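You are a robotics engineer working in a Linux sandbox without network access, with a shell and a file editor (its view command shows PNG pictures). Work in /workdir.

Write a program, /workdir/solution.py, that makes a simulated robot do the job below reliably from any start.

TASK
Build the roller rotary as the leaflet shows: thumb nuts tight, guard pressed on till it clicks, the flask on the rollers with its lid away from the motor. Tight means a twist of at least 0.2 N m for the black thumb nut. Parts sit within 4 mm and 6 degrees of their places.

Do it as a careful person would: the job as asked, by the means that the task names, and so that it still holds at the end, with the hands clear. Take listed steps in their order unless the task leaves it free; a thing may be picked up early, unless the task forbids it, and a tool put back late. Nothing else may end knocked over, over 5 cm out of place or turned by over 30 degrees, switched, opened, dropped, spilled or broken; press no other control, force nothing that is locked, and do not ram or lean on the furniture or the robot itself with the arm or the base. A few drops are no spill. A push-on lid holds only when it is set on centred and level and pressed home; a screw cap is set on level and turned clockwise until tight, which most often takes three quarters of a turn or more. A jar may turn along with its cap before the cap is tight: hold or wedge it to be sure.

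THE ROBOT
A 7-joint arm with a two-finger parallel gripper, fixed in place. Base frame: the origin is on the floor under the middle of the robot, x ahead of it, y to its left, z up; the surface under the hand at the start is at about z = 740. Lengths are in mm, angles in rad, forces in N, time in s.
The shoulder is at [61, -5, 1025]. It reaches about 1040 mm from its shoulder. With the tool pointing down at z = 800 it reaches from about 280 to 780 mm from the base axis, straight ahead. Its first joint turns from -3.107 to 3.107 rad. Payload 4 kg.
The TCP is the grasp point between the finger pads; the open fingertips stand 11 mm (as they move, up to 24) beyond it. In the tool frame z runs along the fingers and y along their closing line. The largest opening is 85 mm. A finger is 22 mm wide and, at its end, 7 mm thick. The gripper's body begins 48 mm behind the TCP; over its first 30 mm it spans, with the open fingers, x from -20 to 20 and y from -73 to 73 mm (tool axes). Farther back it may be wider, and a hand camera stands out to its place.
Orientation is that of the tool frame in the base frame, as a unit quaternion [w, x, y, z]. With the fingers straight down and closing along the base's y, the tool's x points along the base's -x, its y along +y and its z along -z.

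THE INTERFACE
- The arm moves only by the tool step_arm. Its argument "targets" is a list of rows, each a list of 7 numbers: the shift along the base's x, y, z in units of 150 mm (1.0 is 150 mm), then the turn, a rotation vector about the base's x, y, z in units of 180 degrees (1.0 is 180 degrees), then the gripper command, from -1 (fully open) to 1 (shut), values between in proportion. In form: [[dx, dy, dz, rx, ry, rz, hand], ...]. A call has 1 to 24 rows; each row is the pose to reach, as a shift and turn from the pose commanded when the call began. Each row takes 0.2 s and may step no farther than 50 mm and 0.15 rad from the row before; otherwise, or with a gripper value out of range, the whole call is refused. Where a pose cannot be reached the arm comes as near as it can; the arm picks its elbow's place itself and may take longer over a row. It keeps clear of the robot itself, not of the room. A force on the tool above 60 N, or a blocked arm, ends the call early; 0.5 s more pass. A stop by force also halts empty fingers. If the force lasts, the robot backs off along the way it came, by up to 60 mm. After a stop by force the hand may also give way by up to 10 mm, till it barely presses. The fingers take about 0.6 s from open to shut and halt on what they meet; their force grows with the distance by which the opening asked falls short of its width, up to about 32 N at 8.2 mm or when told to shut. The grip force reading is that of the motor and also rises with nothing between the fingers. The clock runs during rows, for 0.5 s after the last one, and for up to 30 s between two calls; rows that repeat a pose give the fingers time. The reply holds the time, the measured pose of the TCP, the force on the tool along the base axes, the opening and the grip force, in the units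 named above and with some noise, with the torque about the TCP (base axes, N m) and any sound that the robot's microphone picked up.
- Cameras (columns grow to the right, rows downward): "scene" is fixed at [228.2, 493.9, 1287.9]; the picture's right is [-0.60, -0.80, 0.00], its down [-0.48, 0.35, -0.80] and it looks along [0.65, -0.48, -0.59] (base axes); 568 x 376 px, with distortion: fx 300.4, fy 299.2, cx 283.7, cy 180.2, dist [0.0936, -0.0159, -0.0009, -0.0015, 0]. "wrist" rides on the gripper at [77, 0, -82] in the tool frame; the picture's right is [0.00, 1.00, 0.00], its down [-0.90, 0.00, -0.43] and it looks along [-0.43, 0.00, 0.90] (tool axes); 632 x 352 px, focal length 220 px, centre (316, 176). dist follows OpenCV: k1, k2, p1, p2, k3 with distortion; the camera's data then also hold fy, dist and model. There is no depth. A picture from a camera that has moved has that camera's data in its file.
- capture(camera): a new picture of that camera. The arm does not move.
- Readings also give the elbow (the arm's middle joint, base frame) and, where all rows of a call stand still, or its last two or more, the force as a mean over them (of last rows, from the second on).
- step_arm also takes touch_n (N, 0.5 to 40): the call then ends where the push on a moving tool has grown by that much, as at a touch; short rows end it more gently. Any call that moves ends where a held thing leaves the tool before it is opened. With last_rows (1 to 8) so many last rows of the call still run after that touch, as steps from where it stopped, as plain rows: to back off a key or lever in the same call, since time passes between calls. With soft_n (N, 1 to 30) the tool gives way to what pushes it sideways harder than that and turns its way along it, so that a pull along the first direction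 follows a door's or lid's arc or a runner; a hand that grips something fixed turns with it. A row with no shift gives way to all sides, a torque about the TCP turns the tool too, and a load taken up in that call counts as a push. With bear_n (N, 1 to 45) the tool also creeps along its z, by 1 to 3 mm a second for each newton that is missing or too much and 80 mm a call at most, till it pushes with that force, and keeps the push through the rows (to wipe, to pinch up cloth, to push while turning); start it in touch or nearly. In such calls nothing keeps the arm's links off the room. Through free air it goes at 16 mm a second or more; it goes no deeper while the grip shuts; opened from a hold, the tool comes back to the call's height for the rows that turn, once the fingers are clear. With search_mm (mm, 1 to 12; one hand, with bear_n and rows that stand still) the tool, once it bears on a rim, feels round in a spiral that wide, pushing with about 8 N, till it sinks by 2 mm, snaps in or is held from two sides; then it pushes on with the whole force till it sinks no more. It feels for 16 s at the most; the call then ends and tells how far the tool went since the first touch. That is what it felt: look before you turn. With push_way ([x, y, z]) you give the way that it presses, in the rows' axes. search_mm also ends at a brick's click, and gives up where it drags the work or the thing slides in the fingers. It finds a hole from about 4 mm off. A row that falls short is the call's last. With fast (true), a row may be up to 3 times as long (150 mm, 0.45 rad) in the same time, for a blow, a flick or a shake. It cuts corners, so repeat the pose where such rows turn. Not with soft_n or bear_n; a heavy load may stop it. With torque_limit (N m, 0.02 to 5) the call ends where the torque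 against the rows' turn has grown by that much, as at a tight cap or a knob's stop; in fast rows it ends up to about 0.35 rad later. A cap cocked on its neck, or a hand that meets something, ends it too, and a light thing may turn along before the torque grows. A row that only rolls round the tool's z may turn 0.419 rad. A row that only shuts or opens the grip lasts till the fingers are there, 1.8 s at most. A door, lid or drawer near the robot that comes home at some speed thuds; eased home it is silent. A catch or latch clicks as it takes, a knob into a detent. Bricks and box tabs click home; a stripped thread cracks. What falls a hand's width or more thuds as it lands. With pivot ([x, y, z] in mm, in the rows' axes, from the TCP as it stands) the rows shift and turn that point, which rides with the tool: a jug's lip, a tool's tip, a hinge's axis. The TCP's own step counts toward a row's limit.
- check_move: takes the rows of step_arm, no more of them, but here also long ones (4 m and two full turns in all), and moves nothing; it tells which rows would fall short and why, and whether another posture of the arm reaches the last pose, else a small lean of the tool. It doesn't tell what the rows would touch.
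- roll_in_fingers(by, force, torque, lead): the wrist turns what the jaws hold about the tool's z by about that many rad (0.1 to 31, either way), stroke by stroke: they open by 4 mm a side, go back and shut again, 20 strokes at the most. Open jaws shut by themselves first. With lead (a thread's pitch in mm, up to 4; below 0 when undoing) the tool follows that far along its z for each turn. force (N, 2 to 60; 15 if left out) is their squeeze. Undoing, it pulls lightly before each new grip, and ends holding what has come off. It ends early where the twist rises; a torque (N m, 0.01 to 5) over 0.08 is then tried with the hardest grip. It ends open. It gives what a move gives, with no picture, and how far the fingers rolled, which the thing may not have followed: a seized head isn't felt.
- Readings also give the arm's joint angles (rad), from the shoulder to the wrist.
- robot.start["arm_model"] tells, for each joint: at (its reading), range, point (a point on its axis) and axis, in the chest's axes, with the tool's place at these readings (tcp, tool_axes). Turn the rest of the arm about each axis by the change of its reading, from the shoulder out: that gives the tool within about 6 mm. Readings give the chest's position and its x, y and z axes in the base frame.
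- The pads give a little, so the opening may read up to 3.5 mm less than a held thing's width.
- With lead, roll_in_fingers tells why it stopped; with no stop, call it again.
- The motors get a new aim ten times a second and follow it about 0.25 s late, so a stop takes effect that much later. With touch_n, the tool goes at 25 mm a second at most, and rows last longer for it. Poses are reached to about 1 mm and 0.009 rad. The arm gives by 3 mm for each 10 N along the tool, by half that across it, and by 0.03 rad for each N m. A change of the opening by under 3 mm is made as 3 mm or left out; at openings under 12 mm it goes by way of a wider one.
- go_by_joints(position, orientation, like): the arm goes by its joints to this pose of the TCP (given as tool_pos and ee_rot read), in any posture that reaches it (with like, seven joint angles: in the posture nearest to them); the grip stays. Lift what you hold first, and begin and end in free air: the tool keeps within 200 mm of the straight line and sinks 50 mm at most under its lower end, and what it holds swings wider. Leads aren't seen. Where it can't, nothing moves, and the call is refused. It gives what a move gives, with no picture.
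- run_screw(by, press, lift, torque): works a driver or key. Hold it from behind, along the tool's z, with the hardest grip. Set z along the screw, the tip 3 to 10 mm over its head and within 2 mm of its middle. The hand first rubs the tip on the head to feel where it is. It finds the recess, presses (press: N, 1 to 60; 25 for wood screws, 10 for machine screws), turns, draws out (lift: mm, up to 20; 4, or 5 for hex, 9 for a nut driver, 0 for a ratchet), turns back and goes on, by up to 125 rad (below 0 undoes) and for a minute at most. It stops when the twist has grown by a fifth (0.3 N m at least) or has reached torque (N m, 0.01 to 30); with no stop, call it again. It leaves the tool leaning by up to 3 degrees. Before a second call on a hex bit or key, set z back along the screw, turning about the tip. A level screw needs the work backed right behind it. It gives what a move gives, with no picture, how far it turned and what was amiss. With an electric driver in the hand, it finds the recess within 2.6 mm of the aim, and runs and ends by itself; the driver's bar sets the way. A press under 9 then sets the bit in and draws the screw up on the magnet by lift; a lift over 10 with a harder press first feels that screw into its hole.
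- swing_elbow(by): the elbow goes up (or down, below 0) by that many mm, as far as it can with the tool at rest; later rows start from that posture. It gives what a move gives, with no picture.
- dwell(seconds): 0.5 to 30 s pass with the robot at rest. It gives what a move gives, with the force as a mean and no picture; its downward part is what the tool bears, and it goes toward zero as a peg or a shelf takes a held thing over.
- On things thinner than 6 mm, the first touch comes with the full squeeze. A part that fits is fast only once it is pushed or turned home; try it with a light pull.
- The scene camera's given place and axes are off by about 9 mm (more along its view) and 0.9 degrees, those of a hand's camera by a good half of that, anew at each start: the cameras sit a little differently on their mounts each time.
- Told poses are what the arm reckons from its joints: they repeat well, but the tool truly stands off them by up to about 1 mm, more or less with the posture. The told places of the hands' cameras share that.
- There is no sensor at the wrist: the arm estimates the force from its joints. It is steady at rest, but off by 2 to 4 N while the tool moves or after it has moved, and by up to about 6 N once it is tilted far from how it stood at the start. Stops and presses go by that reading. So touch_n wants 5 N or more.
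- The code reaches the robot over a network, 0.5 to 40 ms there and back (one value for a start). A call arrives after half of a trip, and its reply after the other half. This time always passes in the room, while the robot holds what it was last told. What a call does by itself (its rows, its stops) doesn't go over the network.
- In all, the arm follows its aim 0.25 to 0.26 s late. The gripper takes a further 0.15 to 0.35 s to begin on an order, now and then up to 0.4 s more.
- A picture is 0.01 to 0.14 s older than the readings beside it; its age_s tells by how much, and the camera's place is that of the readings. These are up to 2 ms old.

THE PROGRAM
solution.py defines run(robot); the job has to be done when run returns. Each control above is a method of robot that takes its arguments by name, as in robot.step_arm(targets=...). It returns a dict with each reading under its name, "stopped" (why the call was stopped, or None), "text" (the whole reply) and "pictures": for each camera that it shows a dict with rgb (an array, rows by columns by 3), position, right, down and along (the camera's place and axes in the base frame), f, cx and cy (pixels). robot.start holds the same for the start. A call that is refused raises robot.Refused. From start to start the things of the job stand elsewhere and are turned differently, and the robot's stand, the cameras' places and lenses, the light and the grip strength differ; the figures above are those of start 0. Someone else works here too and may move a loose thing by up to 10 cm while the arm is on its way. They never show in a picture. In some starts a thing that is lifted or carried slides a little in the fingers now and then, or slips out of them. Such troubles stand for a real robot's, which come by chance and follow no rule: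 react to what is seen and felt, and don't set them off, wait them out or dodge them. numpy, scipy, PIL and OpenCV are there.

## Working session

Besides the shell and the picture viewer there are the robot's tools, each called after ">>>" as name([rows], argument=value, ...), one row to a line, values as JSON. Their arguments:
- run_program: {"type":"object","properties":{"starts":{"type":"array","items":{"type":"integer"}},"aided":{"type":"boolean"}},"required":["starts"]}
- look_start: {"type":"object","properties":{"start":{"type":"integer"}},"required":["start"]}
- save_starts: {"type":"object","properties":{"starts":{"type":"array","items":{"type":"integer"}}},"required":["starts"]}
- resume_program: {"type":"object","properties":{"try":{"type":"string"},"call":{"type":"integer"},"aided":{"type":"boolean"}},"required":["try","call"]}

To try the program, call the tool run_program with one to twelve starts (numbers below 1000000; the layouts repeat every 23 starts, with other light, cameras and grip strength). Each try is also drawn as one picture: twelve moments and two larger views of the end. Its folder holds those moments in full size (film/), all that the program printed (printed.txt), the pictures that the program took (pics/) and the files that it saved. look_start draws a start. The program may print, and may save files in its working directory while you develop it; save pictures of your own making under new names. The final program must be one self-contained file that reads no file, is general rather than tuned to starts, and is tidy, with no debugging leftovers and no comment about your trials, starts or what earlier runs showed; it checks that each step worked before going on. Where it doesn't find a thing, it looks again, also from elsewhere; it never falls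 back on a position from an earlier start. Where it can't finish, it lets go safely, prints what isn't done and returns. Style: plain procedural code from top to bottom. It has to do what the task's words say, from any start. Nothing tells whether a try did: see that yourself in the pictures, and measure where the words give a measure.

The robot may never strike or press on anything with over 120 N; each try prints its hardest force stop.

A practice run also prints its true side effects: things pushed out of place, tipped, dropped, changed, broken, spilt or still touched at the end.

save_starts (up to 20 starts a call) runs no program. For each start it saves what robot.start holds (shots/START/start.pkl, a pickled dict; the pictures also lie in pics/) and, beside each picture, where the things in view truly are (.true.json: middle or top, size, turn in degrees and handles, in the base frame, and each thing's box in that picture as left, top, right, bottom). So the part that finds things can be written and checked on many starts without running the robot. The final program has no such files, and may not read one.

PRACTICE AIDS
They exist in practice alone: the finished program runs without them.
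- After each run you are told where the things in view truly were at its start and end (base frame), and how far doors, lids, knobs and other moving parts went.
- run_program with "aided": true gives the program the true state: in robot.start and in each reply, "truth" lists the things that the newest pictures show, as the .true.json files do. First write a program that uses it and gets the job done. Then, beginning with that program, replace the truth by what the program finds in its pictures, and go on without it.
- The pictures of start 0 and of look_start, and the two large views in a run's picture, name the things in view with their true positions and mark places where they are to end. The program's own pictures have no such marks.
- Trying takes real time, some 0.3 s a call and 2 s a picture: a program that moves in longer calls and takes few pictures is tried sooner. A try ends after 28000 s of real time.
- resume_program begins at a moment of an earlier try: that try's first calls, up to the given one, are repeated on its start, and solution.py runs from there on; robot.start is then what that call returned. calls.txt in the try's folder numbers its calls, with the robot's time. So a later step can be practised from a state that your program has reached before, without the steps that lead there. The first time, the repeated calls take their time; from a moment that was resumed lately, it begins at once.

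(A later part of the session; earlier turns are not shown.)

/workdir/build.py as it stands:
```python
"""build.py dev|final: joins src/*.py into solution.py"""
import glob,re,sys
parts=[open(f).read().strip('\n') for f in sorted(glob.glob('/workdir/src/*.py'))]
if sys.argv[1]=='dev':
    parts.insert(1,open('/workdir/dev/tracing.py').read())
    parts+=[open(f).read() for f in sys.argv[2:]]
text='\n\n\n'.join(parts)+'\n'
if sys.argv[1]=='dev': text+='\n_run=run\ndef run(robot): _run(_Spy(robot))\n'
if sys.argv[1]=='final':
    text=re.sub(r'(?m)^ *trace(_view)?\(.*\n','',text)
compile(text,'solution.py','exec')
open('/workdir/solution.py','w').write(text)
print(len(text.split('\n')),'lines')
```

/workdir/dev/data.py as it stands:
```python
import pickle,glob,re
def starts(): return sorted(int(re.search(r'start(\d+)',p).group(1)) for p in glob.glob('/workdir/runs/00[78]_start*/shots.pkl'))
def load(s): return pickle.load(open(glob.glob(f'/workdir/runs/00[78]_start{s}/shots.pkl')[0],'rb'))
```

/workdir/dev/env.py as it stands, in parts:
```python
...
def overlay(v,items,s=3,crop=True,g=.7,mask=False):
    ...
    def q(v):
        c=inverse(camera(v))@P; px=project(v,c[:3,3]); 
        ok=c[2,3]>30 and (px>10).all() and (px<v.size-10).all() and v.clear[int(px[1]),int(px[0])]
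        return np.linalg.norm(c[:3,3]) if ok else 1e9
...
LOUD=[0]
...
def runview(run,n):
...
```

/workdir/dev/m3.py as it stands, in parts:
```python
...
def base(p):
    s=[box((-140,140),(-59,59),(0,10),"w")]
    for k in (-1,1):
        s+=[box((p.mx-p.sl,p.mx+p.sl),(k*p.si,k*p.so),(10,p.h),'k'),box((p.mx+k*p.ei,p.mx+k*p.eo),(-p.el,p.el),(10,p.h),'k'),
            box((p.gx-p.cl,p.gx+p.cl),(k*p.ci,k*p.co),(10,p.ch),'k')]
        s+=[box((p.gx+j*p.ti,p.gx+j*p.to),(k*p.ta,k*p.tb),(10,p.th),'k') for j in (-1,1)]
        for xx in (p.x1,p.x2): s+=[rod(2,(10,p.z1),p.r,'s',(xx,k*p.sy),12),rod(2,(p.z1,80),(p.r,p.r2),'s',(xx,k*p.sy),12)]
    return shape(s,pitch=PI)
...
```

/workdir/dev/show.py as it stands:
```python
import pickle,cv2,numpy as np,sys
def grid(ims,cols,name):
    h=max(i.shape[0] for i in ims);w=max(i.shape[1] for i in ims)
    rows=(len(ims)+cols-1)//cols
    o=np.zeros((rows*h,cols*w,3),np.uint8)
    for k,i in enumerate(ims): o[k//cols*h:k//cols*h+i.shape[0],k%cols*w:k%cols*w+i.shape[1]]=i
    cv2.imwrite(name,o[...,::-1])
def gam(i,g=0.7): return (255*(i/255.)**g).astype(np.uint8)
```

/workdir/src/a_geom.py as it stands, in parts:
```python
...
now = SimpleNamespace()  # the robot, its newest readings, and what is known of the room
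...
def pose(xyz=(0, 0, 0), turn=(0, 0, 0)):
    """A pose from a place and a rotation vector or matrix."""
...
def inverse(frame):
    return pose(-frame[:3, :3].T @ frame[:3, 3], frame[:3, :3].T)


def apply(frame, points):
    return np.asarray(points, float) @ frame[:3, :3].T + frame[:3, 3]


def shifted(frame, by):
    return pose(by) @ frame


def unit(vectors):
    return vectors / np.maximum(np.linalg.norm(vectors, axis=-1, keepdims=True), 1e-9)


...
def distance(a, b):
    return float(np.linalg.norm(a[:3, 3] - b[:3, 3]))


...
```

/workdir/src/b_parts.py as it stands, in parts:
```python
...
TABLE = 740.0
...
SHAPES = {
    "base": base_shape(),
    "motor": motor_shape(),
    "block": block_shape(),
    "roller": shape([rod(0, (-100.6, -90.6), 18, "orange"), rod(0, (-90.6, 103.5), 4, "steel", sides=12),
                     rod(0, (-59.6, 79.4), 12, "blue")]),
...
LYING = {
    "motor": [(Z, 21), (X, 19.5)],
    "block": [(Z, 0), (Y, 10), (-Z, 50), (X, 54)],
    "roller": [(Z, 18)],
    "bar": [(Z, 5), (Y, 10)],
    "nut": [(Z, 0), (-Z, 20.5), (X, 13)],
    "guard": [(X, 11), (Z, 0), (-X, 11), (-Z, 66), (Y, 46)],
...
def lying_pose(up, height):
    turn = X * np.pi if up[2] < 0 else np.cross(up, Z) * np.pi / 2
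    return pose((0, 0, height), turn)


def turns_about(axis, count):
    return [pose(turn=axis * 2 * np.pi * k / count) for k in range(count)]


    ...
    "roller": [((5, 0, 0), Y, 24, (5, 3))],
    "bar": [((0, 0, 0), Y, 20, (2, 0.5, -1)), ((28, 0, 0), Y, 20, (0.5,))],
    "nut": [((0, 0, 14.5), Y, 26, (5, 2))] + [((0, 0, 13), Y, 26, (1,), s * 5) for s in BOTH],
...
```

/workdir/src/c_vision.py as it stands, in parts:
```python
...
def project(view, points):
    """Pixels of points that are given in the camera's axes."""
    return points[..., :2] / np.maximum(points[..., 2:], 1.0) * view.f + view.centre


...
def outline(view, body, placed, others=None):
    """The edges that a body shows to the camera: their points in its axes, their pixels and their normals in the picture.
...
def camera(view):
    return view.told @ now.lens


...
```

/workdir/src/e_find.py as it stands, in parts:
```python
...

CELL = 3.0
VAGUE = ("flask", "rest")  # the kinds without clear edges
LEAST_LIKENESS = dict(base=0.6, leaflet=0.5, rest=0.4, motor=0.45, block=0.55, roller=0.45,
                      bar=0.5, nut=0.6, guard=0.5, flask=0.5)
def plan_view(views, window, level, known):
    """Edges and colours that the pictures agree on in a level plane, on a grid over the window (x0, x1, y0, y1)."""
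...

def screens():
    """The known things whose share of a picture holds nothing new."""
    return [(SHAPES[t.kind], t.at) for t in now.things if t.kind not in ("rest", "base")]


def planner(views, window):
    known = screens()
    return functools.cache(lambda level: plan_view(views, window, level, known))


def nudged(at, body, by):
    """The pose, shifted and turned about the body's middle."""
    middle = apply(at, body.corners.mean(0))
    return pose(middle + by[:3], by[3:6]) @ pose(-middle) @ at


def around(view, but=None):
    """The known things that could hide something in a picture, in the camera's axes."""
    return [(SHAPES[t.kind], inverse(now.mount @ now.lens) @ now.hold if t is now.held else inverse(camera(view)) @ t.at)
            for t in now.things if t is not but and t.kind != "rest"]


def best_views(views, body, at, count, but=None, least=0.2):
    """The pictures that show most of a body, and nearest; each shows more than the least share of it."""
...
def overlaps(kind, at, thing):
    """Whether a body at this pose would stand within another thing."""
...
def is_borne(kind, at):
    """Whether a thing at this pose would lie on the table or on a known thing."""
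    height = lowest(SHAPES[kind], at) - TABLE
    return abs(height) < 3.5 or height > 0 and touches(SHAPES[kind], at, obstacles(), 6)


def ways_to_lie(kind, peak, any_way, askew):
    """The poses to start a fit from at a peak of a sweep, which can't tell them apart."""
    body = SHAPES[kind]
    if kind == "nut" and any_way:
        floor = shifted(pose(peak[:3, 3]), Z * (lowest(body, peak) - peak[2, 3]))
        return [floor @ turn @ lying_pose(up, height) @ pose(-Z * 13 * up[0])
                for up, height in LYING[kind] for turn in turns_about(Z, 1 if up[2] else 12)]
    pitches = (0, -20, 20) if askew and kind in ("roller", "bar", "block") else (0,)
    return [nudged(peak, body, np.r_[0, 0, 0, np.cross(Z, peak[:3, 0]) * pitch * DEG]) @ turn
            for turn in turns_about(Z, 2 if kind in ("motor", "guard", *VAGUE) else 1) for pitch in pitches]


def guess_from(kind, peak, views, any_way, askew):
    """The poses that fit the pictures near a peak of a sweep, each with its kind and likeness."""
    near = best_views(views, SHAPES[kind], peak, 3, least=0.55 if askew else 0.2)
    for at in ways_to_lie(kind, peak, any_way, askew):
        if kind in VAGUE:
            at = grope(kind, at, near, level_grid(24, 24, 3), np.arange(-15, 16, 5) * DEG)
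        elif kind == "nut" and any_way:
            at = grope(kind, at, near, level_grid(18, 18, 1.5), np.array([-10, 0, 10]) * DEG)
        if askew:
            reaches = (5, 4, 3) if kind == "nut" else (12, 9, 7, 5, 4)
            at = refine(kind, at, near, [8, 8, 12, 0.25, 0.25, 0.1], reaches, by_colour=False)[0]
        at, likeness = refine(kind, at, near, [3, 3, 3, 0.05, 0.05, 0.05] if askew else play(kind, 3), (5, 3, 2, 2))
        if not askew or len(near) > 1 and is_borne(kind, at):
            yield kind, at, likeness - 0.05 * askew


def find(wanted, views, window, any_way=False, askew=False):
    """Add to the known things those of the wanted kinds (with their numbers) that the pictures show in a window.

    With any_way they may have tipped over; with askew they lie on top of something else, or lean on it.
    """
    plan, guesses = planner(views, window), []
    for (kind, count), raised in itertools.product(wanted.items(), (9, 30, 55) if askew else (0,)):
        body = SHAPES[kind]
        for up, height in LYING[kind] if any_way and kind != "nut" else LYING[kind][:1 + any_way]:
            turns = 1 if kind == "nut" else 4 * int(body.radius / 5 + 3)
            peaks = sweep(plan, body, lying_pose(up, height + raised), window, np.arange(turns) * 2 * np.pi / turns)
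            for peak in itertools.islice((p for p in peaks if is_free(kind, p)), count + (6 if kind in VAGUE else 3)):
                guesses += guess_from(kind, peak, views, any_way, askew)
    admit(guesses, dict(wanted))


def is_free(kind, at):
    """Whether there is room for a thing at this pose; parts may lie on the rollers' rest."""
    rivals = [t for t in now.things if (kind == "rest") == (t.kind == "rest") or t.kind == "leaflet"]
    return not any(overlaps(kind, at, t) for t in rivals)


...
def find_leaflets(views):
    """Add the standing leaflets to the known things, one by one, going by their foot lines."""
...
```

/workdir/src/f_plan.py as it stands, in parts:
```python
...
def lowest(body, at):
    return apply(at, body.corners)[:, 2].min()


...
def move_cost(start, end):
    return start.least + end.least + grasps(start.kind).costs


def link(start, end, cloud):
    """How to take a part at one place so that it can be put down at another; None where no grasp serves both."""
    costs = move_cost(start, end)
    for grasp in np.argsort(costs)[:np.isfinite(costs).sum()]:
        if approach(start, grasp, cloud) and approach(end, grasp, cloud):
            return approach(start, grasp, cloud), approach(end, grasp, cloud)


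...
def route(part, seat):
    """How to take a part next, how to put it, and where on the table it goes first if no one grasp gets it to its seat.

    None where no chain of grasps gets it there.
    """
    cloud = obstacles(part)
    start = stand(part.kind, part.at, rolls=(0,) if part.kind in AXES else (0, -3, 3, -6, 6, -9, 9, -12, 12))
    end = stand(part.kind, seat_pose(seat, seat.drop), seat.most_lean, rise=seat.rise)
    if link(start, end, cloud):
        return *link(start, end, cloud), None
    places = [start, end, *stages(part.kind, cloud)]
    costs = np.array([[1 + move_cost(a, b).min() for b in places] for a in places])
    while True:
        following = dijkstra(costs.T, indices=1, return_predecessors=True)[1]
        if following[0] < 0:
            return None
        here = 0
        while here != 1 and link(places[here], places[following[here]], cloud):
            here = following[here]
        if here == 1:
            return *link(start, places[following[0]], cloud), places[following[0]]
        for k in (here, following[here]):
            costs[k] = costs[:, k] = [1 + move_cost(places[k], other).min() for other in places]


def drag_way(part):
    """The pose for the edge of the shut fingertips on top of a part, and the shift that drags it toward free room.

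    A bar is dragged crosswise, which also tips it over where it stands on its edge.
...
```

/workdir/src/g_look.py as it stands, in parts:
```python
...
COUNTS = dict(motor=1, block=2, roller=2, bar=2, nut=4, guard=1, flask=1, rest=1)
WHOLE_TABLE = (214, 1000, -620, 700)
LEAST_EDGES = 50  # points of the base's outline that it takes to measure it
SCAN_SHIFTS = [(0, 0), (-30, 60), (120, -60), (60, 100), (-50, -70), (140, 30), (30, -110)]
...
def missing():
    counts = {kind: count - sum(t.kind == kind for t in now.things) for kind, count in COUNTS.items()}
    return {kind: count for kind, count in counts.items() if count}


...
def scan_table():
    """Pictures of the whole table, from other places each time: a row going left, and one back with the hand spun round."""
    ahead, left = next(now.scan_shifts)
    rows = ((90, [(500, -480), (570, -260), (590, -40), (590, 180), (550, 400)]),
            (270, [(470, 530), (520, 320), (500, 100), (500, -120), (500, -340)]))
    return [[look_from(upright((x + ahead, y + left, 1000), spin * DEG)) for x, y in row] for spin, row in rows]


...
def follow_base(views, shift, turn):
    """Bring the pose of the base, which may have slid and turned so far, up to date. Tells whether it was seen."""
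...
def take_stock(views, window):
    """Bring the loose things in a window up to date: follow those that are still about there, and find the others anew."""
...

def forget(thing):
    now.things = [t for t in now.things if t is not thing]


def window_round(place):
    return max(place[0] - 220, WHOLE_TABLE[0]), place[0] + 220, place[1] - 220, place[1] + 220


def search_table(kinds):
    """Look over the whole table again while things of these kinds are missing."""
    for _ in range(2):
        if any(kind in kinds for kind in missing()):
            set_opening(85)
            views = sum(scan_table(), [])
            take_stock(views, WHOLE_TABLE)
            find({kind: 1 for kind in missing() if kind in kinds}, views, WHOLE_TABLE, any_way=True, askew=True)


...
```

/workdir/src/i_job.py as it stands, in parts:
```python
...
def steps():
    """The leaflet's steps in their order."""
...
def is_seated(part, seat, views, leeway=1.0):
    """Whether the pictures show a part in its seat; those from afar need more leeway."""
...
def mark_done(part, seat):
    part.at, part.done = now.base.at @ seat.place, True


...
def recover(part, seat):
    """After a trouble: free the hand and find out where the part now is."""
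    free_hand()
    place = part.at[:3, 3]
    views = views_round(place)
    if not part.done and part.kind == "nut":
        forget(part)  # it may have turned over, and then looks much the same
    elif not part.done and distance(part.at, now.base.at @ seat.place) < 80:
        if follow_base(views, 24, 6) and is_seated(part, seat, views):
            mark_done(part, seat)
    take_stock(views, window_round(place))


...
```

View /tmp/q.png

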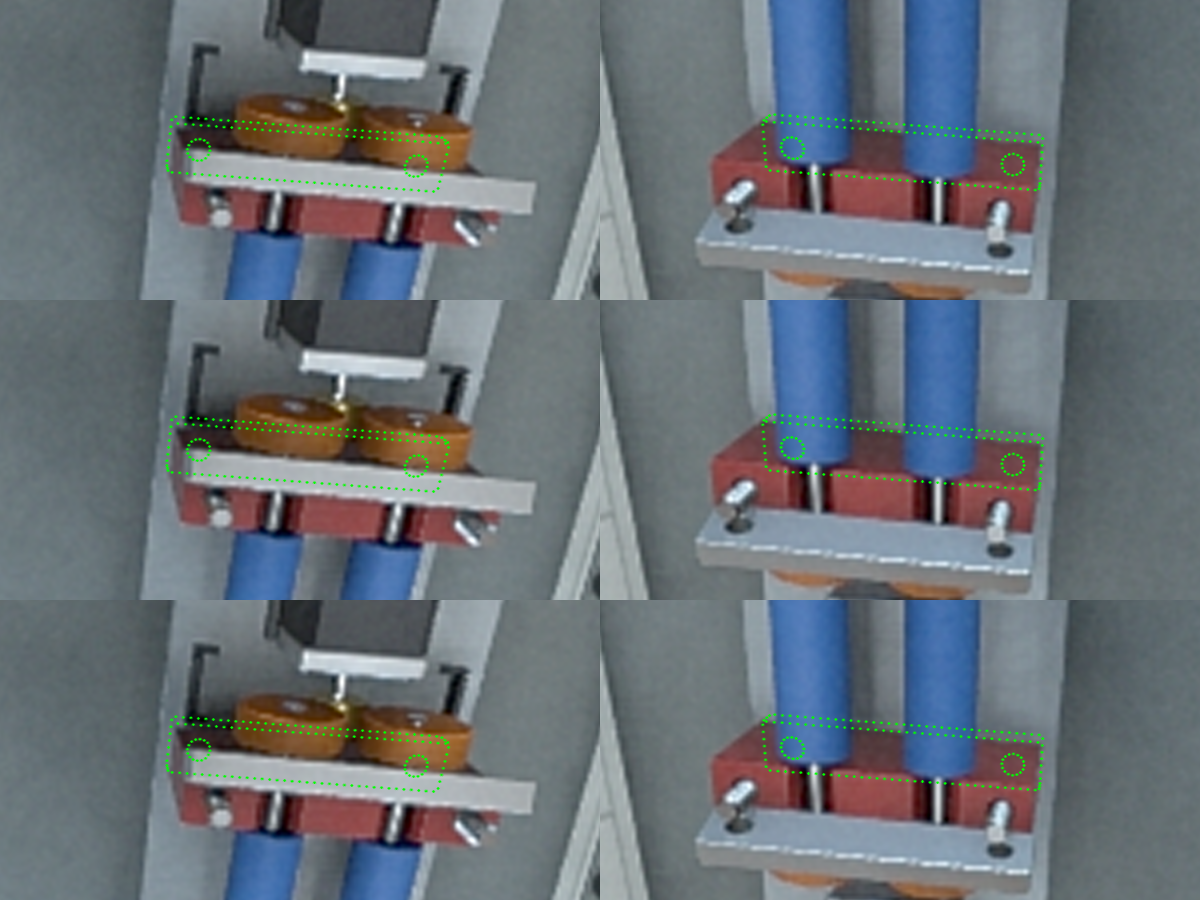

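```bash
cd /workdir && cp -r src dev/src_035 && cat dev/drops.py && cat dev/resume.py && cat dev/x.py && python - <<'E'
import re
def sub(f,a,b):
    s=open(f).read(); assert s.count(a)==1,(f,a,s.count(a)); open(f,'w').write(s.replace(a,b))
# nut may rest on the rims of both hub and head
sub('src/b_parts.py','''    "nut": [(Z, 0), (-Z, 20.5), (X, 13)],''','''    "nut": [(Z, 0), (-Z, 20.5), (X, 13), (unit(8.8 * X + 5 * Z), 7)],''')
sub('src/b_parts.py','''    turn = X * np.pi if up[2] < 0 else np.cross(up, Z) * np.pi / 2''','''    turn = X * np.pi if up[2] < 0 else unit(np.cross(up, Z)) * np.arccos(up[2])''')
sub('src/b_parts.py','''((28, 0, 0), Y, 20, (0.5,))],''','''((28, 0, 0), Y, 20, (0.5,)), ((0, 5, 0), Z, 10, (3, 1))],''')
sub('src/e_find.py','''        return [floor @ turn @ lying_pose(up, height) @ pose(-Z * 13 * up[0])
                for up, height in LYING[kind] for turn in turns_about(Z, 1 if up[2] else 12)]''','''        return [floor @ turn @ shifted(lying_pose(up, height), X * 13 * up[0])
                for up, height in LYING[kind] for turn in turns_about(Z, 12 if up[0] else 1)]''')
sub('src/e_find.py','''CELL = 3.0
''','''CELL = 3.0
WHOLE_TABLE = (214, 1000, -620, 700)
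''')
sub('src/g_look.py','''WHOLE_TABLE = (214, 1000, -620, 700)
''','')
sub('src/e_find.py','''    """Whether there is room for a thing at this pose; parts may lie on the rollers' rest."""''','''    """Whether there is room on the table for a thing at this pose; parts may lie on the rollers' rest."""''')
sub('src/e_find.py','''    return not any(overlaps(kind, at, t) for t in rivals)''','''    return at[0, 3] > WHOLE_TABLE[0] and not any(overlaps(kind, at, t) for t in rivals)''')
sub('src/g_look.py','''def forget(thing):''','''def follow_leaflets(views):
    """Find the leaflets anew, as they may have been nudged. One that doesn't show is taken to stand where it stood."""
    before = [t for t in now.things if t.kind == "leaflet"]
    now.things = [t for t in now.things if t.kind != "leaflet"]
    find_leaflets(views)
    now.things += [old for old in before if not any(t.kind == "leaflet" and distance(t.at, old.at) < 200 for t in now.things)]


def forget(thing):''')
sub('src/g_look.py','''            views = sum(scan_table(), [])
''','''            views = sum(scan_table(), [])
            follow_leaflets(views)
''')
sub('src/i_job.py','''    if not part.done and part.kind == "nut":
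        forget(part)  # it may have turned over, and then looks much the same
    elif not part.done and distance(part.at, now.base.at @ seat.place) < 80:
        if follow_base(views, 24, 6) and is_seated(part, seat, views):
            mark_done(part, seat)
''','''    if not part.done and part.kind != "nut" and distance(part.at, now.base.at @ seat.place) < 80:
        if follow_base(views, 24, 6) and is_seated(part, seat, views):
            mark_done(part, seat)
    unsure = part.kind == "nut" or not best_views(views, SHAPES[part.kind], part.at, 1, part)
    if unsure and not part.done:
        forget(part)  # its supposed place is hidden, or it is a nut, which looks much the same turned over
''')
sub('src/f_plan.py','''    None where no chain of grasps gets it there.
''','''    Where no chain of grasps gets it there, a part that lies on top of something at least goes onto the table; else None.
''')
sub('src/f_plan.py','''        if following[0] < 0:
            return None
''','''        if following[0] < 0:
            break
''')
sub('src/f_plan.py','''            costs[k] = costs[:, k] = [1 + move_cost(places[k], other).min() for other in places]
''','''            costs[k] = costs[:, k] = [1 + move_cost(places[k], other).min() for other in places]
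    if lowest(SHAPES[part.kind], part.at) > TABLE + 8:
        for stage in sorted(places[2:], key=lambda place: move_cost(start, place).min()):
            if link(start, stage, cloud):
                return *link(start, stage, cloud), stage
''')
E
python dev/lint.py; grep -n "LYING\|lying_pose" src/*.py
```

```text
_insert=insert; _dropped=set(); _rng=[None]
def insert(part,seat,put):
    if id(seat) in _dropped: return _insert(part,seat,put)
    _dropped.add(id(seat)); rng=_rng[0]
    goal=drawn_in(shifted(put.tool,Z*(seat.rise+8))); d=rng.uniform(0,45)
    way=swing(shifted(now.aim,Z*max(0,goal[2,3]-now.aim[2,3])),shifted(goal,Z*max(0,now.aim[2,3]-goal[2,3])),0)
    way=[p for a,b in zip(way,way[1:]) for p in line(a,b,2)]
    def out(p):
        q=np.abs(apply(inverse(now.base.at)@p@now.hold,SHAPES[part.kind].corners.mean(0))[:2])-(140,59)
        return q.max()
    p=next((p for p in way if out(p)<d),None)
    if p is None: return _insert(part,seat,put)
    p=shifted(p,Z*max(0,828-lowest(SHAPES[part.kind],p@now.hold)))
    travel(drawn_in(p)); w=now.width
    at=now.tool@now.hold; set_opening(min(85,w+30)); now.held=None
    part.at=shifted(at,Z*(TABLE-lowest(SHAPES[part.kind],at)))
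    trace('STAGED',part.kind,d,part.at[:3,3])
    raise Trouble('staged drop')
def tighten(part,seat):
    let_go(46); part.at=shifted(part.at,8*Z)
def run(robot):
    begin(robot); _rng[0]=np.random.default_rng(int(abs(robot.start['tool_pos'][0]*1000+robot.start['tool_pos'][1]*77)))
    S=steps(); survey()
    for seat in S[:9]+S[11:]:
        try: do_step(seat)
        except Trouble as t:
            print('FAILED',t); trace('TROUBLE FAILED',t); give_up()
            if seat.kind in('block','roller','bar'): break
import glob
def restore(robot,run,n):
    begin(robot)
    f=lambda n: pickle.load(open(glob.glob(f'/workdir/runs/{run}*/v{n:03d}.pkl')[0],'rb'))
    now.mounts=[inverse(f(k)['tool'])@f(k)['told'] for k in range(1,12)]; now.mount=now.mounts[0]
    d=f(n); now.lens=d['lens']; now.calibrated=True
    now.things=[SimpleNamespace(kind=k,at=at,done=dn) for k,at,dn,h in d['things']]; now.hold=d['hold']
    for t,x in zip(now.things,d['things']):
        if x[3]: now.held=t; now.width=now.reply['gripper_width']
    now.base=[t for t in now.things if t.kind=='base'][0]; now.grip=1. if now.held else 1-now.reply['gripper_width']/42.5 if now.reply['gripper_width']<85 else -1.
def run(robot):
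    restore(robot,'031_start222',82)
    v=look(); check_hold(v); sp=[1.5,1.5,.7,.001,.001,.006]
    print([round(refine('base',now.base.at,[v],sp,(4,3,2,2),now.base,by_colour=c)[1],2) for c in (True,False)])
    send([drawn_in(shifted(now.aim, Z * height)) for height in (20, 50)])
    V=views_round(now.base.at[:3,3])
    print([round(refine('base',now.base.at,V,sp,(4,3,2,2),now.base,by_colour=c)[1],2) for c in (True,False)])
unused globals []
unused in tighten {'seat'}
longest line 182 over 130: [189, 193, 196, 202, 1469]
src/b_parts.py:80:LYING = {
src/b_parts.py:92:def lying_pose(up, height):
src/e_find.py:172:        return [floor @ turn @ shifted(lying_pose(up, height), X * 13 * up[0])
src/e_find.py:173:                for up, height in LYING[kind] for turn in turns_about(Z, 12 if up[0] else 1)]
src/e_find.py:203:        for up, height in LYING[kind] if any_way and kind != "nut" else LYING[kind][:1 + any_way]:
src/e_find.py:205:            peaks = sweep(plan, body, lying_pose(up, height + raised), window, np.arange(turns) * 2 * np.pi / turns)
src/f_plan.py:126:    for spot, (up, height), turn in itertools.product(free_spots(cloud, body.radius), LYING[kind], turns_about(Z, 12)):
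src/f_plan.py:127:        at = turn @ lying_pose(up, height)
src/h_handle.py:211:    ups = [turn[:3, :3] @ up for up, _ in LYING[part.kind] for turn in ALIKE[part.kind]]
```

```bash
cd /workdir/dev && grep -n -E "view" ../runs/035_start195/log.txt | awk -F: '$1>852 && $1<875' ; cat > q.py <<'E'
from env import *
LOUD[0]=1
for n in range(1,12): runview('035_start192',n)
V=[runview('035_start192',n) for n in (54,55,56,57)]
bar=min([t for t in now.things if t.kind=='bar'],key=lambda t:distance(t.at,now.base.at))
print('hidden',not best_views(V,SHAPES['bar'],bar.at,1,bar))
forget(bar); t=time.time()
take_stock(V[2:],window_round(bar.at[:3,3]))
if missing(): find({'bar':1},V[2:],window_round(bar.at[:3,3]),any_way=True,askew=True)
print(time.time()-t,missing())
if not missing():
    bar=now.things[-1]; print(inverse(now.base.at)@bar.at)
    now.aim=now.tool; now.reply={'joint angles':[0]*7}
    r=route(bar,steps()[5]); print(r and (r[0],r[2].at),time.time()-t)
E
python q.py
```

```text
858:[1128|1118] view 176 call 565
862:[1136|1122] view 177 call 569
867:[1144|1129] view 178 call 572
870:[1146|1130] view 179 call 574
873:[1149|1132] view 180 call 577
hidden True
stock [('nut', [505.0, 223.0, 740.0]), ('nut', [725.0, -211.0, 740.0]), ('nut', [478.0, 41.0, 740.0]), ('nut', [637.0, -185.0, 740.0]), ('guard', [585.0, -418.0, 752.0]), ('bar', [724.0, -428.0, 745.0]), ('flask', [721.0, 288.0, 780.0]), ('rest', [655.0, 297.0, 740.0])] {'bar': 1}
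admit bar [739.  -9. 768.] 0.8913161754608154
7.77856183052063 {}
[[ 1.    0.02 -0.   23.7 ]
 [ 0.01 -0.4  -0.92 46.24]
 [-0.02  0.92 -0.4  27.95]
 [ 0.    0.    0.    1.  ]]
None 33.130404233932495
```

```bash
cd /workdir/dev && cat ../src/c_vision.py | sed -n 60,176p; cat > q.py <<'E'
from env import *
for n in range(1,12): runview('035_start192',n)
V=[runview('035_start192',n) for n in (54,55,56,57)][2:]
bar=min([t for t in now.things if t.kind=='bar'],key=lambda t:distance(t.at,now.base.at))
forget(bar); G=[]
admit=lambda g,w:G.extend(g)
import env; env.admit=admit
find({'bar':1},V,window_round(bar.at[:3,3]),any_way=True,askew=True)
G.sort(key=lambda g:-g[2])
for k,at,l in G[:12]:
    r=inverse(now.base.at)@at; print(round(l,2),r[:3,3],r[:3,0],r[2,:3])
ims=[]
for k,at,l in G[:1]+[g for g in G if abs((inverse(now.base.at)@g[1])[0,3]+60)<8][:1]:
    for v in V:
        c=project(v,(inverse(camera(v))@at)[:3,3]).astype(int)
        im=np.pad(overlay(v,[(SHAPES['bar'],at)],3,crop=False),((300,300),(300,300),(0,0)))
        ims.append(im[c[1]*3+130:c[1]*3+470,c[0]*3+100:c[0]*3+500])
cv2.imwrite('/tmp/q.png',np.vstack([np.hstack(ims[k:k+2]) for k in range(0,len(ims),2)])[...,::-1])
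E
python q.py
```

```text
    best = (np.sqrt(contrast) * np.exp(-0.5 * (steps / reach) ** 2)).argmax(1)
    before, at, after, contrast = (a[np.arange(len(best)), best] for a in (before, at, after, contrast))
    return steps[best] + np.clip(0.25 * (after - before) / np.maximum(2 * at - before - after, 1e-6), -0.5, 0.5), contrast


def fit(sights, spread, reaches):
    """Find the numbers x for which the edges of sights(x) lie on those in the pictures.

    sights(x) lists (view, body, its pose in the camera's axes, others); spread is how far each number may stray.
    Returns x and the share of the edges that was met.
    """
    spread = np.array(spread, float)
    x, met = np.zeros(len(spread)), 0.0
    for reach in reaches:
        marks = []
        for view, body, placed, others in sights(x * spread):
            points, pixels, normals = outline(view, body, placed, others)
            offset, contrast = find_edges(view, pixels, normals, reach)
            marks.append((points, normals, (pixels * normals).sum(1) + offset, np.clip((contrast - 0.03) / 0.12, 0, 1)))
        trust = np.concatenate([m[3] for m in marks])
        if len(trust) < 8:
            return x * spread, 0.0

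        def misses(trial):
            return np.concatenate([(project(view, apply(placed, points)) * normals).sum(1) - goal for
                                   (view, _, placed, _), (points, normals, goal, _) in zip(sights(trial * spread), marks)])

        miss = misses(x)
        slope = np.array([misses(x + step) - miss for step in 1e-3 * np.eye(len(x))]).T / 1e-3
        step = np.zeros(len(x))
        for scale in (0.6 * reach, 0.3 * reach, 0.2 * reach, 0.2 * reach):
            weight = trust / (1 + ((miss + slope @ step) / scale) ** 2) / max(1.0, reach / 2) ** 2
            step = -np.linalg.solve(slope.T * weight @ slope + np.eye(len(x)), slope.T * weight @ miss + x)
        x += step
        met = float(np.mean((np.abs(miss + slope @ step) < 0.9) * np.minimum(3 * trust, 1)))
    return x * spread, met


# ---------------------------------------------------------------- pictures

HUES = {"red": (0, 11, 0.4), "orange": (22, 12, 0.45), "yellow": (45, 13, 0.45), "brass": (38, 15, 0.3),
        "blue": (218, 15, 0.4), "wood": (30, 20, 0.14)}  # hue, its spread, least saturation
GREYS = {"dark": (0, 0.82), "grey": (1.05, 99), "steel": (0.6, 99), "pale": (0.9, 99)}  # brightness


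def make_view(picture, opening):
    """A picture of the hand camera, with what is needed to compare shapes with it."""
    axes = Rotation.from_matrix(np.array([picture["right"], picture["down"], picture["along"]]).T).as_matrix()
    rgb = np.ascontiguousarray(picture["rgb"], np.uint8)
    view = SimpleNamespace(told=pose(picture["position"], axes), f=picture["f"], rgb=rgb, opening=opening,
                           centre=np.array([picture["cx"], picture["cy"]]) - 0.5, size=np.array(rgb.shape[1::-1]),
                           image=cv2.GaussianBlur(rgb.astype(np.float32), (0, 0), 0.6))
    now.mounts.append(inverse(now.tool) @ view.told)
    mounts = np.array(now.mounts)
    now.mount = pose(mounts[:, :3, 3].mean(0), Rotation.from_matrix(mounts[:, :3, :3]).mean().as_matrix())
    view.field = cv2.GaussianBlur(edge_field(view.image), (0, 0), 1.0)
    mask_hand(view)
    return view


def cover(view, mask, body, placed, margin):
    """Clear a mask where a body stands in the picture."""
    for solid in body.solids:
        seen = apply(placed, solid.corners)
        near, far = seen[seen[:, 2] < 10], seen[seen[:, 2] >= 10]
        cuts = [a + (b - a) * (10 - a[2]) / (b[2] - a[2]) for a in near for b in far]
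        if len(far):
            ring = cv2.convexHull(np.rint(project(view, np.vstack([far] + cuts))).astype(np.int32))
            cv2.fillConvexPoly(mask, ring, 0)
            cv2.polylines(mask, [ring], True, 0, 2 * margin + 1)


def mask_hand(view):
    mask = np.ones(view.size[::-1], np.uint8)
    fingers = hull(hand_shape(view.opening).solids[:7])
    cover(view, mask, fingers, inverse(now.mount @ now.lens), 3 if now.calibrated else 20)
    view.clear = mask > 0


def camera(view):
    return view.told @ now.lens


def edge_field(image, floor=25):
    """Edges as vectors whose length is the edge's clearness and whose angle is twice its normal's."""
    dx, dy = (cv2.Sobel(image, -1, k, 1 - k) / 4 for k in (1, 0))
    field = np.dstack([(dx * dx - dy * dy).sum(2), 2 * (dx * dy).sum(2)])
    size = np.maximum(np.linalg.norm(field, axis=2, keepdims=True), 1e-6)
    contrast = np.sqrt(size) / (np.linalg.norm(image, axis=2, keepdims=True) + floor)
    return field / size * np.clip((contrast - 0.03) / 0.15, 0, 1)


def has_colour(name, colours):
    """Which colours, given relative to the table's, go by this name."""
    hue, saturation, value = cv2.cvtColor(colours[None].astype(np.float32), cv2.COLOR_RGB2HSV)[0].T
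    if name in HUES:
        middle, spread, least = HUES[name]
        return (np.abs(wrap((hue - middle) * DEG)) < spread * DEG) & (saturation > least)
    low, high = GREYS[name]
    return (saturation < 0.38) & (low < value) & (value < high)


def colour_share(views, body, places, others):
    """How much of a body has the right colour in the pictures, with each of its colours counting the same."""
    votes = {}
    for view, at, around in zip(views, places, others):
        facing = (unit(inverse(at)[:3, 3] - body.skin) * body.skin_normals).sum(1) > 0.35
        facing[facing] = in_sight(view, apply(at, body.skin[facing]), [*around, (body, at)])
        if facing.sum() > 2:
            centre = apply(camera(view) @ at, body.corners.mean(0))
            angles = np.arange(32) * np.pi / 16
            ring = np.c_[centre[:2] + (body.radius + 8) * np.c_[np.cos(angles), np.sin(angles)], np.full(32, TABLE)]
            table = np.median(sample(view.image, project(view, apply(inverse(camera(view)), ring))), axis=0) + 1
            colours = sample(view.image, project(view, apply(at, body.skin[facing]))) / table
            for name in set(body.colours[facing]):
                votes.setdefault(name, []).extend(has_colour(name, colours[body.colours[facing] == name]))
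    return float(np.mean([np.mean(v) for v in votes.values()])) if votes else 0.0
0.89 [23.7  46.24 27.95] [ 1.    0.01 -0.02] [-0.02  0.92 -0.4 ]
0.85 [25.53 43.17 35.16] [ 0.96  0.11 -0.24] [-0.24  0.88 -0.42]
0.83 [18.59 47.95  8.81] [-1.    0.03 -0.08] [-0.08 -0.09  0.99]
0.79 [49.95 47.67 21.24] [ 0.98  0.08 -0.2 ] [-0.2   0.95 -0.22]
0.77 [48.38 44.96 31.12] [ 1.   -0.02  0.05] [ 0.05  0.91 -0.4 ]
0.72 [43.85 47.15 15.19] [-1.    0.03 -0.06] [-0.06  0.98 -0.16]
0.49 [ 34.77 -55.54  44.67] [ 0.94  0.02 -0.34] [-0.34  0.94  0.01]
0.45 [29.78 42.65 33.81] [ 0.97 -0.04  0.22] [ 0.22  0.97 -0.05]
0.42 [25.83 -3.   39.99] [ 0.99 -0.03  0.15] [0.15 0.99 0.01]
0.41 [25.77 -3.55 40.28] [ 0.99 -0.03  0.15] [0.15 0.99 0.06]
0.4 [ 20.84 -49.72  39.99] [-0.96  0.01 -0.27] [-0.27  0.1   0.96]
0.4 [23.04 38.03 50.18] [-0.91  0.15 -0.38] [-0.38  0.85  0.37]
```

View /tmp/q.png

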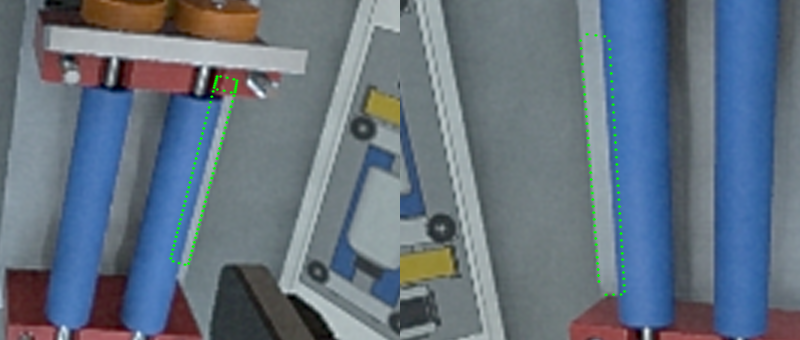

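```bash
cd /workdir && sed -n 1,52p src/c_vision.py; grep -h -B12 "left the tool\|slipped out" runs/029*/log.txt runs/03[1-5]*/log.txt runs/02[0-8]*/log.txt | grep -E "route|TROUBLE.*(left the tool|slipped)" | sed -E 's/\[[0-9|]+\] //; s/\[.*//; s/\(stopped in row [0-9]+.*//' | sort | uniq -c | sort -rn; grep -h "Trouble" runs/030*/printed.txt | cut -c1-110
```

```text
# ---------------------------------------------------------------- fitting shapes to pictures

def project(view, points):
    """Pixels of points that are given in the camera's axes."""
    return points[..., :2] / np.maximum(points[..., 2:], 1.0) * view.f + view.centre


def sample(image, pixels):
    flat = pixels.reshape(-1, pixels.shape[-2], 2).astype(np.float32)
    values = cv2.remap(image, flat, None, cv2.INTER_LINEAR, borderMode=cv2.BORDER_REPLICATE)
    return values.reshape(pixels.shape[:-1] + image.shape[2:])


def in_sight(view, seen, others):
    """Which points show in the picture. They and the others, a list of (body, pose), are in the camera's axes."""
    pixels = project(view, seen)
    good = (seen[:, 2] > 30) & (pixels > 3).all(1) & (pixels < view.size - 4).all(1)
    good[good] = view.clear[tuple(np.rint(pixels[good]).astype(int).T[::-1])]
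    for other, where in others:
        middle = where[:3, 3]
        along = np.clip(seen @ middle / (seen * seen).sum(1), 0, 1)
        close = good & (np.linalg.norm(middle - along[:, None] * seen, axis=1) < other.radius)
        if close.any():
            back = inverse(where)
            good[close] = ~hidden(apply(back, seen[close]), back[:3, 3], other)
    return good


def outline(view, body, placed, others=None):
    """The edges that a body shows to the camera: their points in its axes, their pixels and their normals in the picture.

    With others, only those are given that nothing hides and that lie in the picture.
    """
    eye = inverse(placed)[:3, 3]
    to_eye = unit(eye - body.points)
    left, right = (to_eye * body.left).sum(1), (to_eye * body.right).sum(1)
    index = np.flatnonzero((left * right < 0) | (body.crease & (np.minimum(left, right) > 0.12)))
    if others is not None:
        index = index[in_sight(view, apply(placed, body.points[index]), others)]
    index = index[~hidden(body.points[index], eye, body)]
    seen = apply(placed, body.points[index])
    pixels = project(view, seen)
    run = project(view, seen + body.tangents[index] @ placed[:3, :3].T) - pixels
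    long = np.linalg.norm(run, axis=1) > 0.3 * view.f / np.linalg.norm(seen, axis=1)
    return body.points[index][long], pixels[long], unit(run[long])[:, ::-1] * (1, -1)


def find_edges(view, pixels, normals, reach):
    """For each pixel, how far off the likeliest edge lies along its normal, and that edge's contrast."""
    if not len(pixels):
        return np.zeros(0), np.zeros(0)
    steps = np.arange(-reach - 1.5, reach + 1.6, 0.5)
     24 TROUBLE the arm was stopped on its way 
      4 route block 
      4 TROUBLE the block did not come up 
      3 route roller 
      3 route motor 
      3 TROUBLE the roller did not come up 
      3 TROUBLE the motor did not come up 
      2 route bar 
      2 TROUBLE the bar did not come up 
      1 route guard 
      1 TROUBLE the guard was not laid down 
      1 TROUBLE the guard did not come up 
      1 TROUBLE the block slipped out of the fingers
      1 TROUBLE the arm was stopped over the seat 
Trouble with the guard clicked on: the arm was stopped on its way (stopped in row 24: the held thing left the 
Trouble with the guard clicked on: the guard is not where it was.
Trouble with the motor in its pocket: the arm was stopped on its way (stopped in row 12: the held thing left t
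Trouble with a thumb nut tight: the nut did not come up (stopped in row 6: the held thing left the tool; the c
Trouble with a thumb nut tight: the nut was not laid down (stopped in row 2: the held thing left the tool; the
Trouble with the guard clicked on: the guard did not come up (stopped in row 6: the held thing left the tool; 
Trouble with a keeper bar on its studs: the bar did not come up (stopped in row 6: the held thing left the too
Trouble with the flask on the rollers: the flask did not come up (stopped in row 6: the held thing left the to
Trouble with the motor in its pocket: the arm was stopped on its way (stopped in row 10: the held thing left t
Trouble with a bearing block on its studs: the arm was stopped on its way (stopped in row 5: the held thing le
Trouble with a thumb nut tight: the nut is not where it was.
Trouble with the guard clicked on: the guard did not click.
Trouble with the guard clicked on: the guard did not click.
Trouble with the guard clicked on: the guard did not click.
Trouble with a roller in its notches: no grasp was found for the roller where it lay.
Trouble with a thumb nut tight: the nut did not come up (stopped in row 6: the held thing left the tool; the c
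Trouble with a thumb nut tight: the nut does not go into its seat.
Trouble with a thumb nut tight: the nut does not go into its seat.
Trouble with a thumb nut tight: the nut was not laid down (stopped in row 5: the force on the tool changed by 
Trouble with a thumb nut tight: the arm was stopped on its way (stopped in row 5: the held thing left the tool
Trouble with a thumb nut tight: the nut is not where it was.
Trouble with a thumb nut tight: no loose nut was found.
Trouble with a thumb nut tight: no loose nut was found.
Trouble with a thumb nut tight: no grasp was found for the nut where it lay.
Trouble with a thumb nut tight: no loose nut was found.
Trouble with a thumb nut tight: no loose nut was found.
Trouble with a thumb nut tight: no loose nut was found.
Trouble with a thumb nut tight: no loose nut was found.
Trouble with a thumb nut tight: no loose nut was found.
Trouble with a thumb nut tight: no loose nut was found.
Trouble with the motor in its pocket: the motor is not where it was.
Trouble with the guard clicked on: the guard did not click.
Trouble with the flask on the rollers: the base is not to be seen.
Trouble with a thumb nut tight: the nut is not where it was.
Trouble with a thumb nut tight: the nut is not where it was.
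Trouble with a thumb nut tight: the nut is not where it was.
Trouble with a thumb nut tight: the nut is not where it was.
Trouble with a thumb nut tight: the nut is not where it was.
Trouble with a thumb nut tight: the nut is not where it was.
Trouble with a thumb nut tight: the nut is not where it was.
Trouble with a thumb nut tight: the nut is not where it was.
Trouble with a thumb nut tight: the nut is not where it was.
Trouble with the guard clicked on: the arm was stopped on its way (stopped in row 8: the held thing left the t
```

```bash
cd /workdir && python - <<'E'
def sub(f,a,b):
    s=open(f).read(); assert s.count(a)==1,(f,a,s.count(a)); open(f,'w').write(s.replace(a,b))
sub('src/e_find.py','''def screens():
    """The known things whose share of a picture holds nothing new."""
    return [(SHAPES[t.kind], t.at) for t in now.things if t.kind not in ("rest", "base")]


def planner(views, window):
    known = screens()
    return functools.cache(lambda level: plan_view(views, window, level, known))
''','''def screens(level=TABLE):
    """The known things whose share of a picture holds nothing new at this height."""
    return [(SHAPES[t.kind], t.at) for t in now.things
            if t.kind not in ("rest", "base") and apply(t.at, SHAPES[t.kind].corners)[:, 2].max() > level]


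def planner(views, window, on_top=False):
    return functools.cache(lambda level: plan_view(views, window, level, screens(level - 4 if on_top else TABLE)))
''')
sub('src/e_find.py','''def ways_to_lie(''','''def own_share(kind, at, views):
    """How much of a thing's outline is in sight without being the outline of a known thing as well."""
    own, whole = 0, 1
    for view in views:
        placed, others = inverse(camera(view)) @ at, around(view)
        _, pixels, normals = outline(view, SHAPES[kind], placed, others)
        _, known, across = map(np.vstack, zip(*(outline(view, body, where, others) for body, where in others)))
        gaps = pixels[:, None] - known
        same = (np.linalg.norm(gaps, axis=2) < 4) & (np.abs((gaps * across).sum(2)) < 1.5) & (np.abs(normals @ across.T) > 0.97)
        own, whole = own + (~same.any(1)).sum(), whole + len(outline(view, SHAPES[kind], placed, ())[0])
    return own / whole


def ways_to_lie(''')
sub('src/e_find.py','''        if not askew or len(near) > 1 and is_borne(kind, at):
            yield kind, at, likeness - 0.05 * askew
''','''        if not askew:
            yield kind, at, likeness
        elif len(near) > 1 and is_borne(kind, at):
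            yield kind, at, likeness * min(1, 2 * own_share(kind, at, near)) - 0.05
''')
sub('src/e_find.py','''    plan, guesses = planner(views, window), []''','''    plan, guesses = planner(views, window, askew), []''')
sub('src/e_find.py','''(9, 30, 55) if askew''','''(9, 30, 60) if askew''')
E
sed -n '/^def hidden/,/^def /p' src/a_geom.py; cd dev; time python q.py
```

```text
def hidden(points, eye, body, grow=-0.25):
    """Which points the body hides from the eye, all in the body's axes."""
    if not len(points):
        return np.zeros(0, bool)
    a = points @ body.planes[:, :3].T + body.planes[:, 3] - grow
    b = body.planes[:, :3] @ eye + body.planes[:, 3] - grow
    cross = a / np.where(np.abs(a - b) < 1e-9, 1e-9, a - b)
    enter = np.maximum.reduceat(np.where(a > 0, np.where(b > 0, 2, cross), 0), body.firsts, axis=1)
    leave = np.minimum.reduceat(np.where((a <= 0) & (b > 0), cross, 1), body.firsts, axis=1)
    return (enter < leave).any(1)


def inside(points, body, margin=0.0):
0.88 [-60.28  -1.56  74.03] [-0.02 -1.   -0.  ] [-0.    0.94 -0.34]
0.87 [-60.31  -1.53  73.98] [-0.02 -1.   -0.01] [-0.01  0.94 -0.33]
0.53 [-60.09  -6.29  71.74] [-0.08 -0.97  0.22] [ 0.22  0.94 -0.27]
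0.4 [ 20.84 -49.72  39.99] [-0.96  0.01 -0.27] [-0.27  0.1   0.96]
0.39 [ 12.56 -52.73  64.68] [-1.   -0.01  0.04] [0.04 0.32 0.95]
0.36 [ 16.86 -44.52  66.88] [-0.98  0.03 -0.19] [-0.19  0.17 -0.97]
0.35 [53.05 53.72 28.86] [ 0.99 -0.04  0.11] [ 0.11 -0.51  0.85]
0.32 [27.72 -1.25 40.06] [ 1.    0.02 -0.09] [-0.09  0.98 -0.17]
0.32 [ -1.79 -53.8   74.91] [-0.99  0.01 -0.11] [-0.11  0.41  0.9 ]
0.31 [ 11.32 -43.78  61.36] [-0.92  0.05 -0.39] [-0.39 -0.17  0.91]
0.29 [18.38 56.71 19.63] [-1.    0.02 -0.05] [-0.05  0.57  0.82]
0.27 [73.66 -6.79 64.54] [-0.9   0.1  -0.42] [-0.42  0.89  0.19]
real	0m12.988s
user	0m13.321s
sys	0m0.332s
```

View /tmp/q.png

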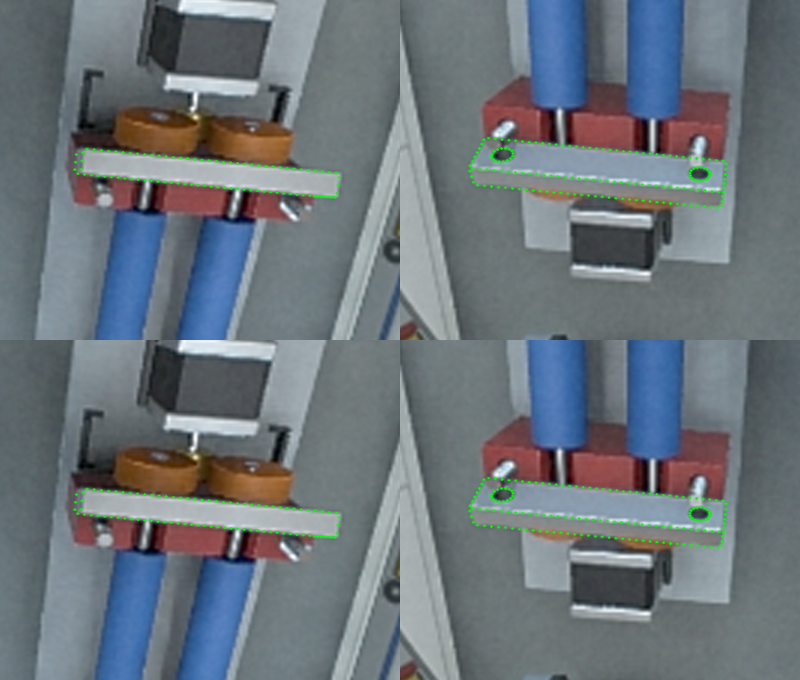

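```bash
cd /workdir && sed -e 's/d=rng.uniform(0,45)/d=rng.uniform(-50,0)/' dev/drops.py > dev/drops_seat.py && echo "TRIES=6" >> dev/drops_seat.py && python build.py dev dev/drops_seat.py && cat dev/rep.py
```

```text
1763 lines
"""rep.py RUN: short report of each try of a batch"""
import glob,sys,re,pickle,numpy as np
N={'drive motor':'motor','bearing block':'block','keeper bar':'bar','blue roller':'roller','steel flask':'flask','black thumb nut':'nut','wheel guard':'guard','rotary base':'base'}
for d in sorted(glob.glob(f'/workdir/runs/{sys.argv[1]}_*')):
    L=open(d+'/log.txt').read().split('\n'); s=int(d.split('start')[1])
    print(f'== {s} (layout {s%23})',L[-2][:14],open(d+'/printed.txt').read().strip().split('\n')[-1][:100])
    for l in L:
        if 'TROUBLE' in l: print('   ',re.sub(r'; the commanded.*|stopped in ','',l)[:120])
        elif ' insert ' in l and '(0, 0)' not in l: print('   ',l[:110])
        elif ' pull ' in l and float(l.split()[2])>0.5: print('   ',l[:40])
        elif ' base [' in l:
            x=[float(v) for v in re.findall(r'-?\d+\.\d*',l.split('base')[1])]
            if np.hypot(*x[:2])>2.2 or x[-1]<0.4: print('   ',l[:70])
        elif ' survey ' in l and not l.endswith('{}'): print('    missing',l[l.rindex('{'):])
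    t=[l.split()[2] for l in L if ' roll ' in l and 'asked' in l]; print('    tight at',*t)
```

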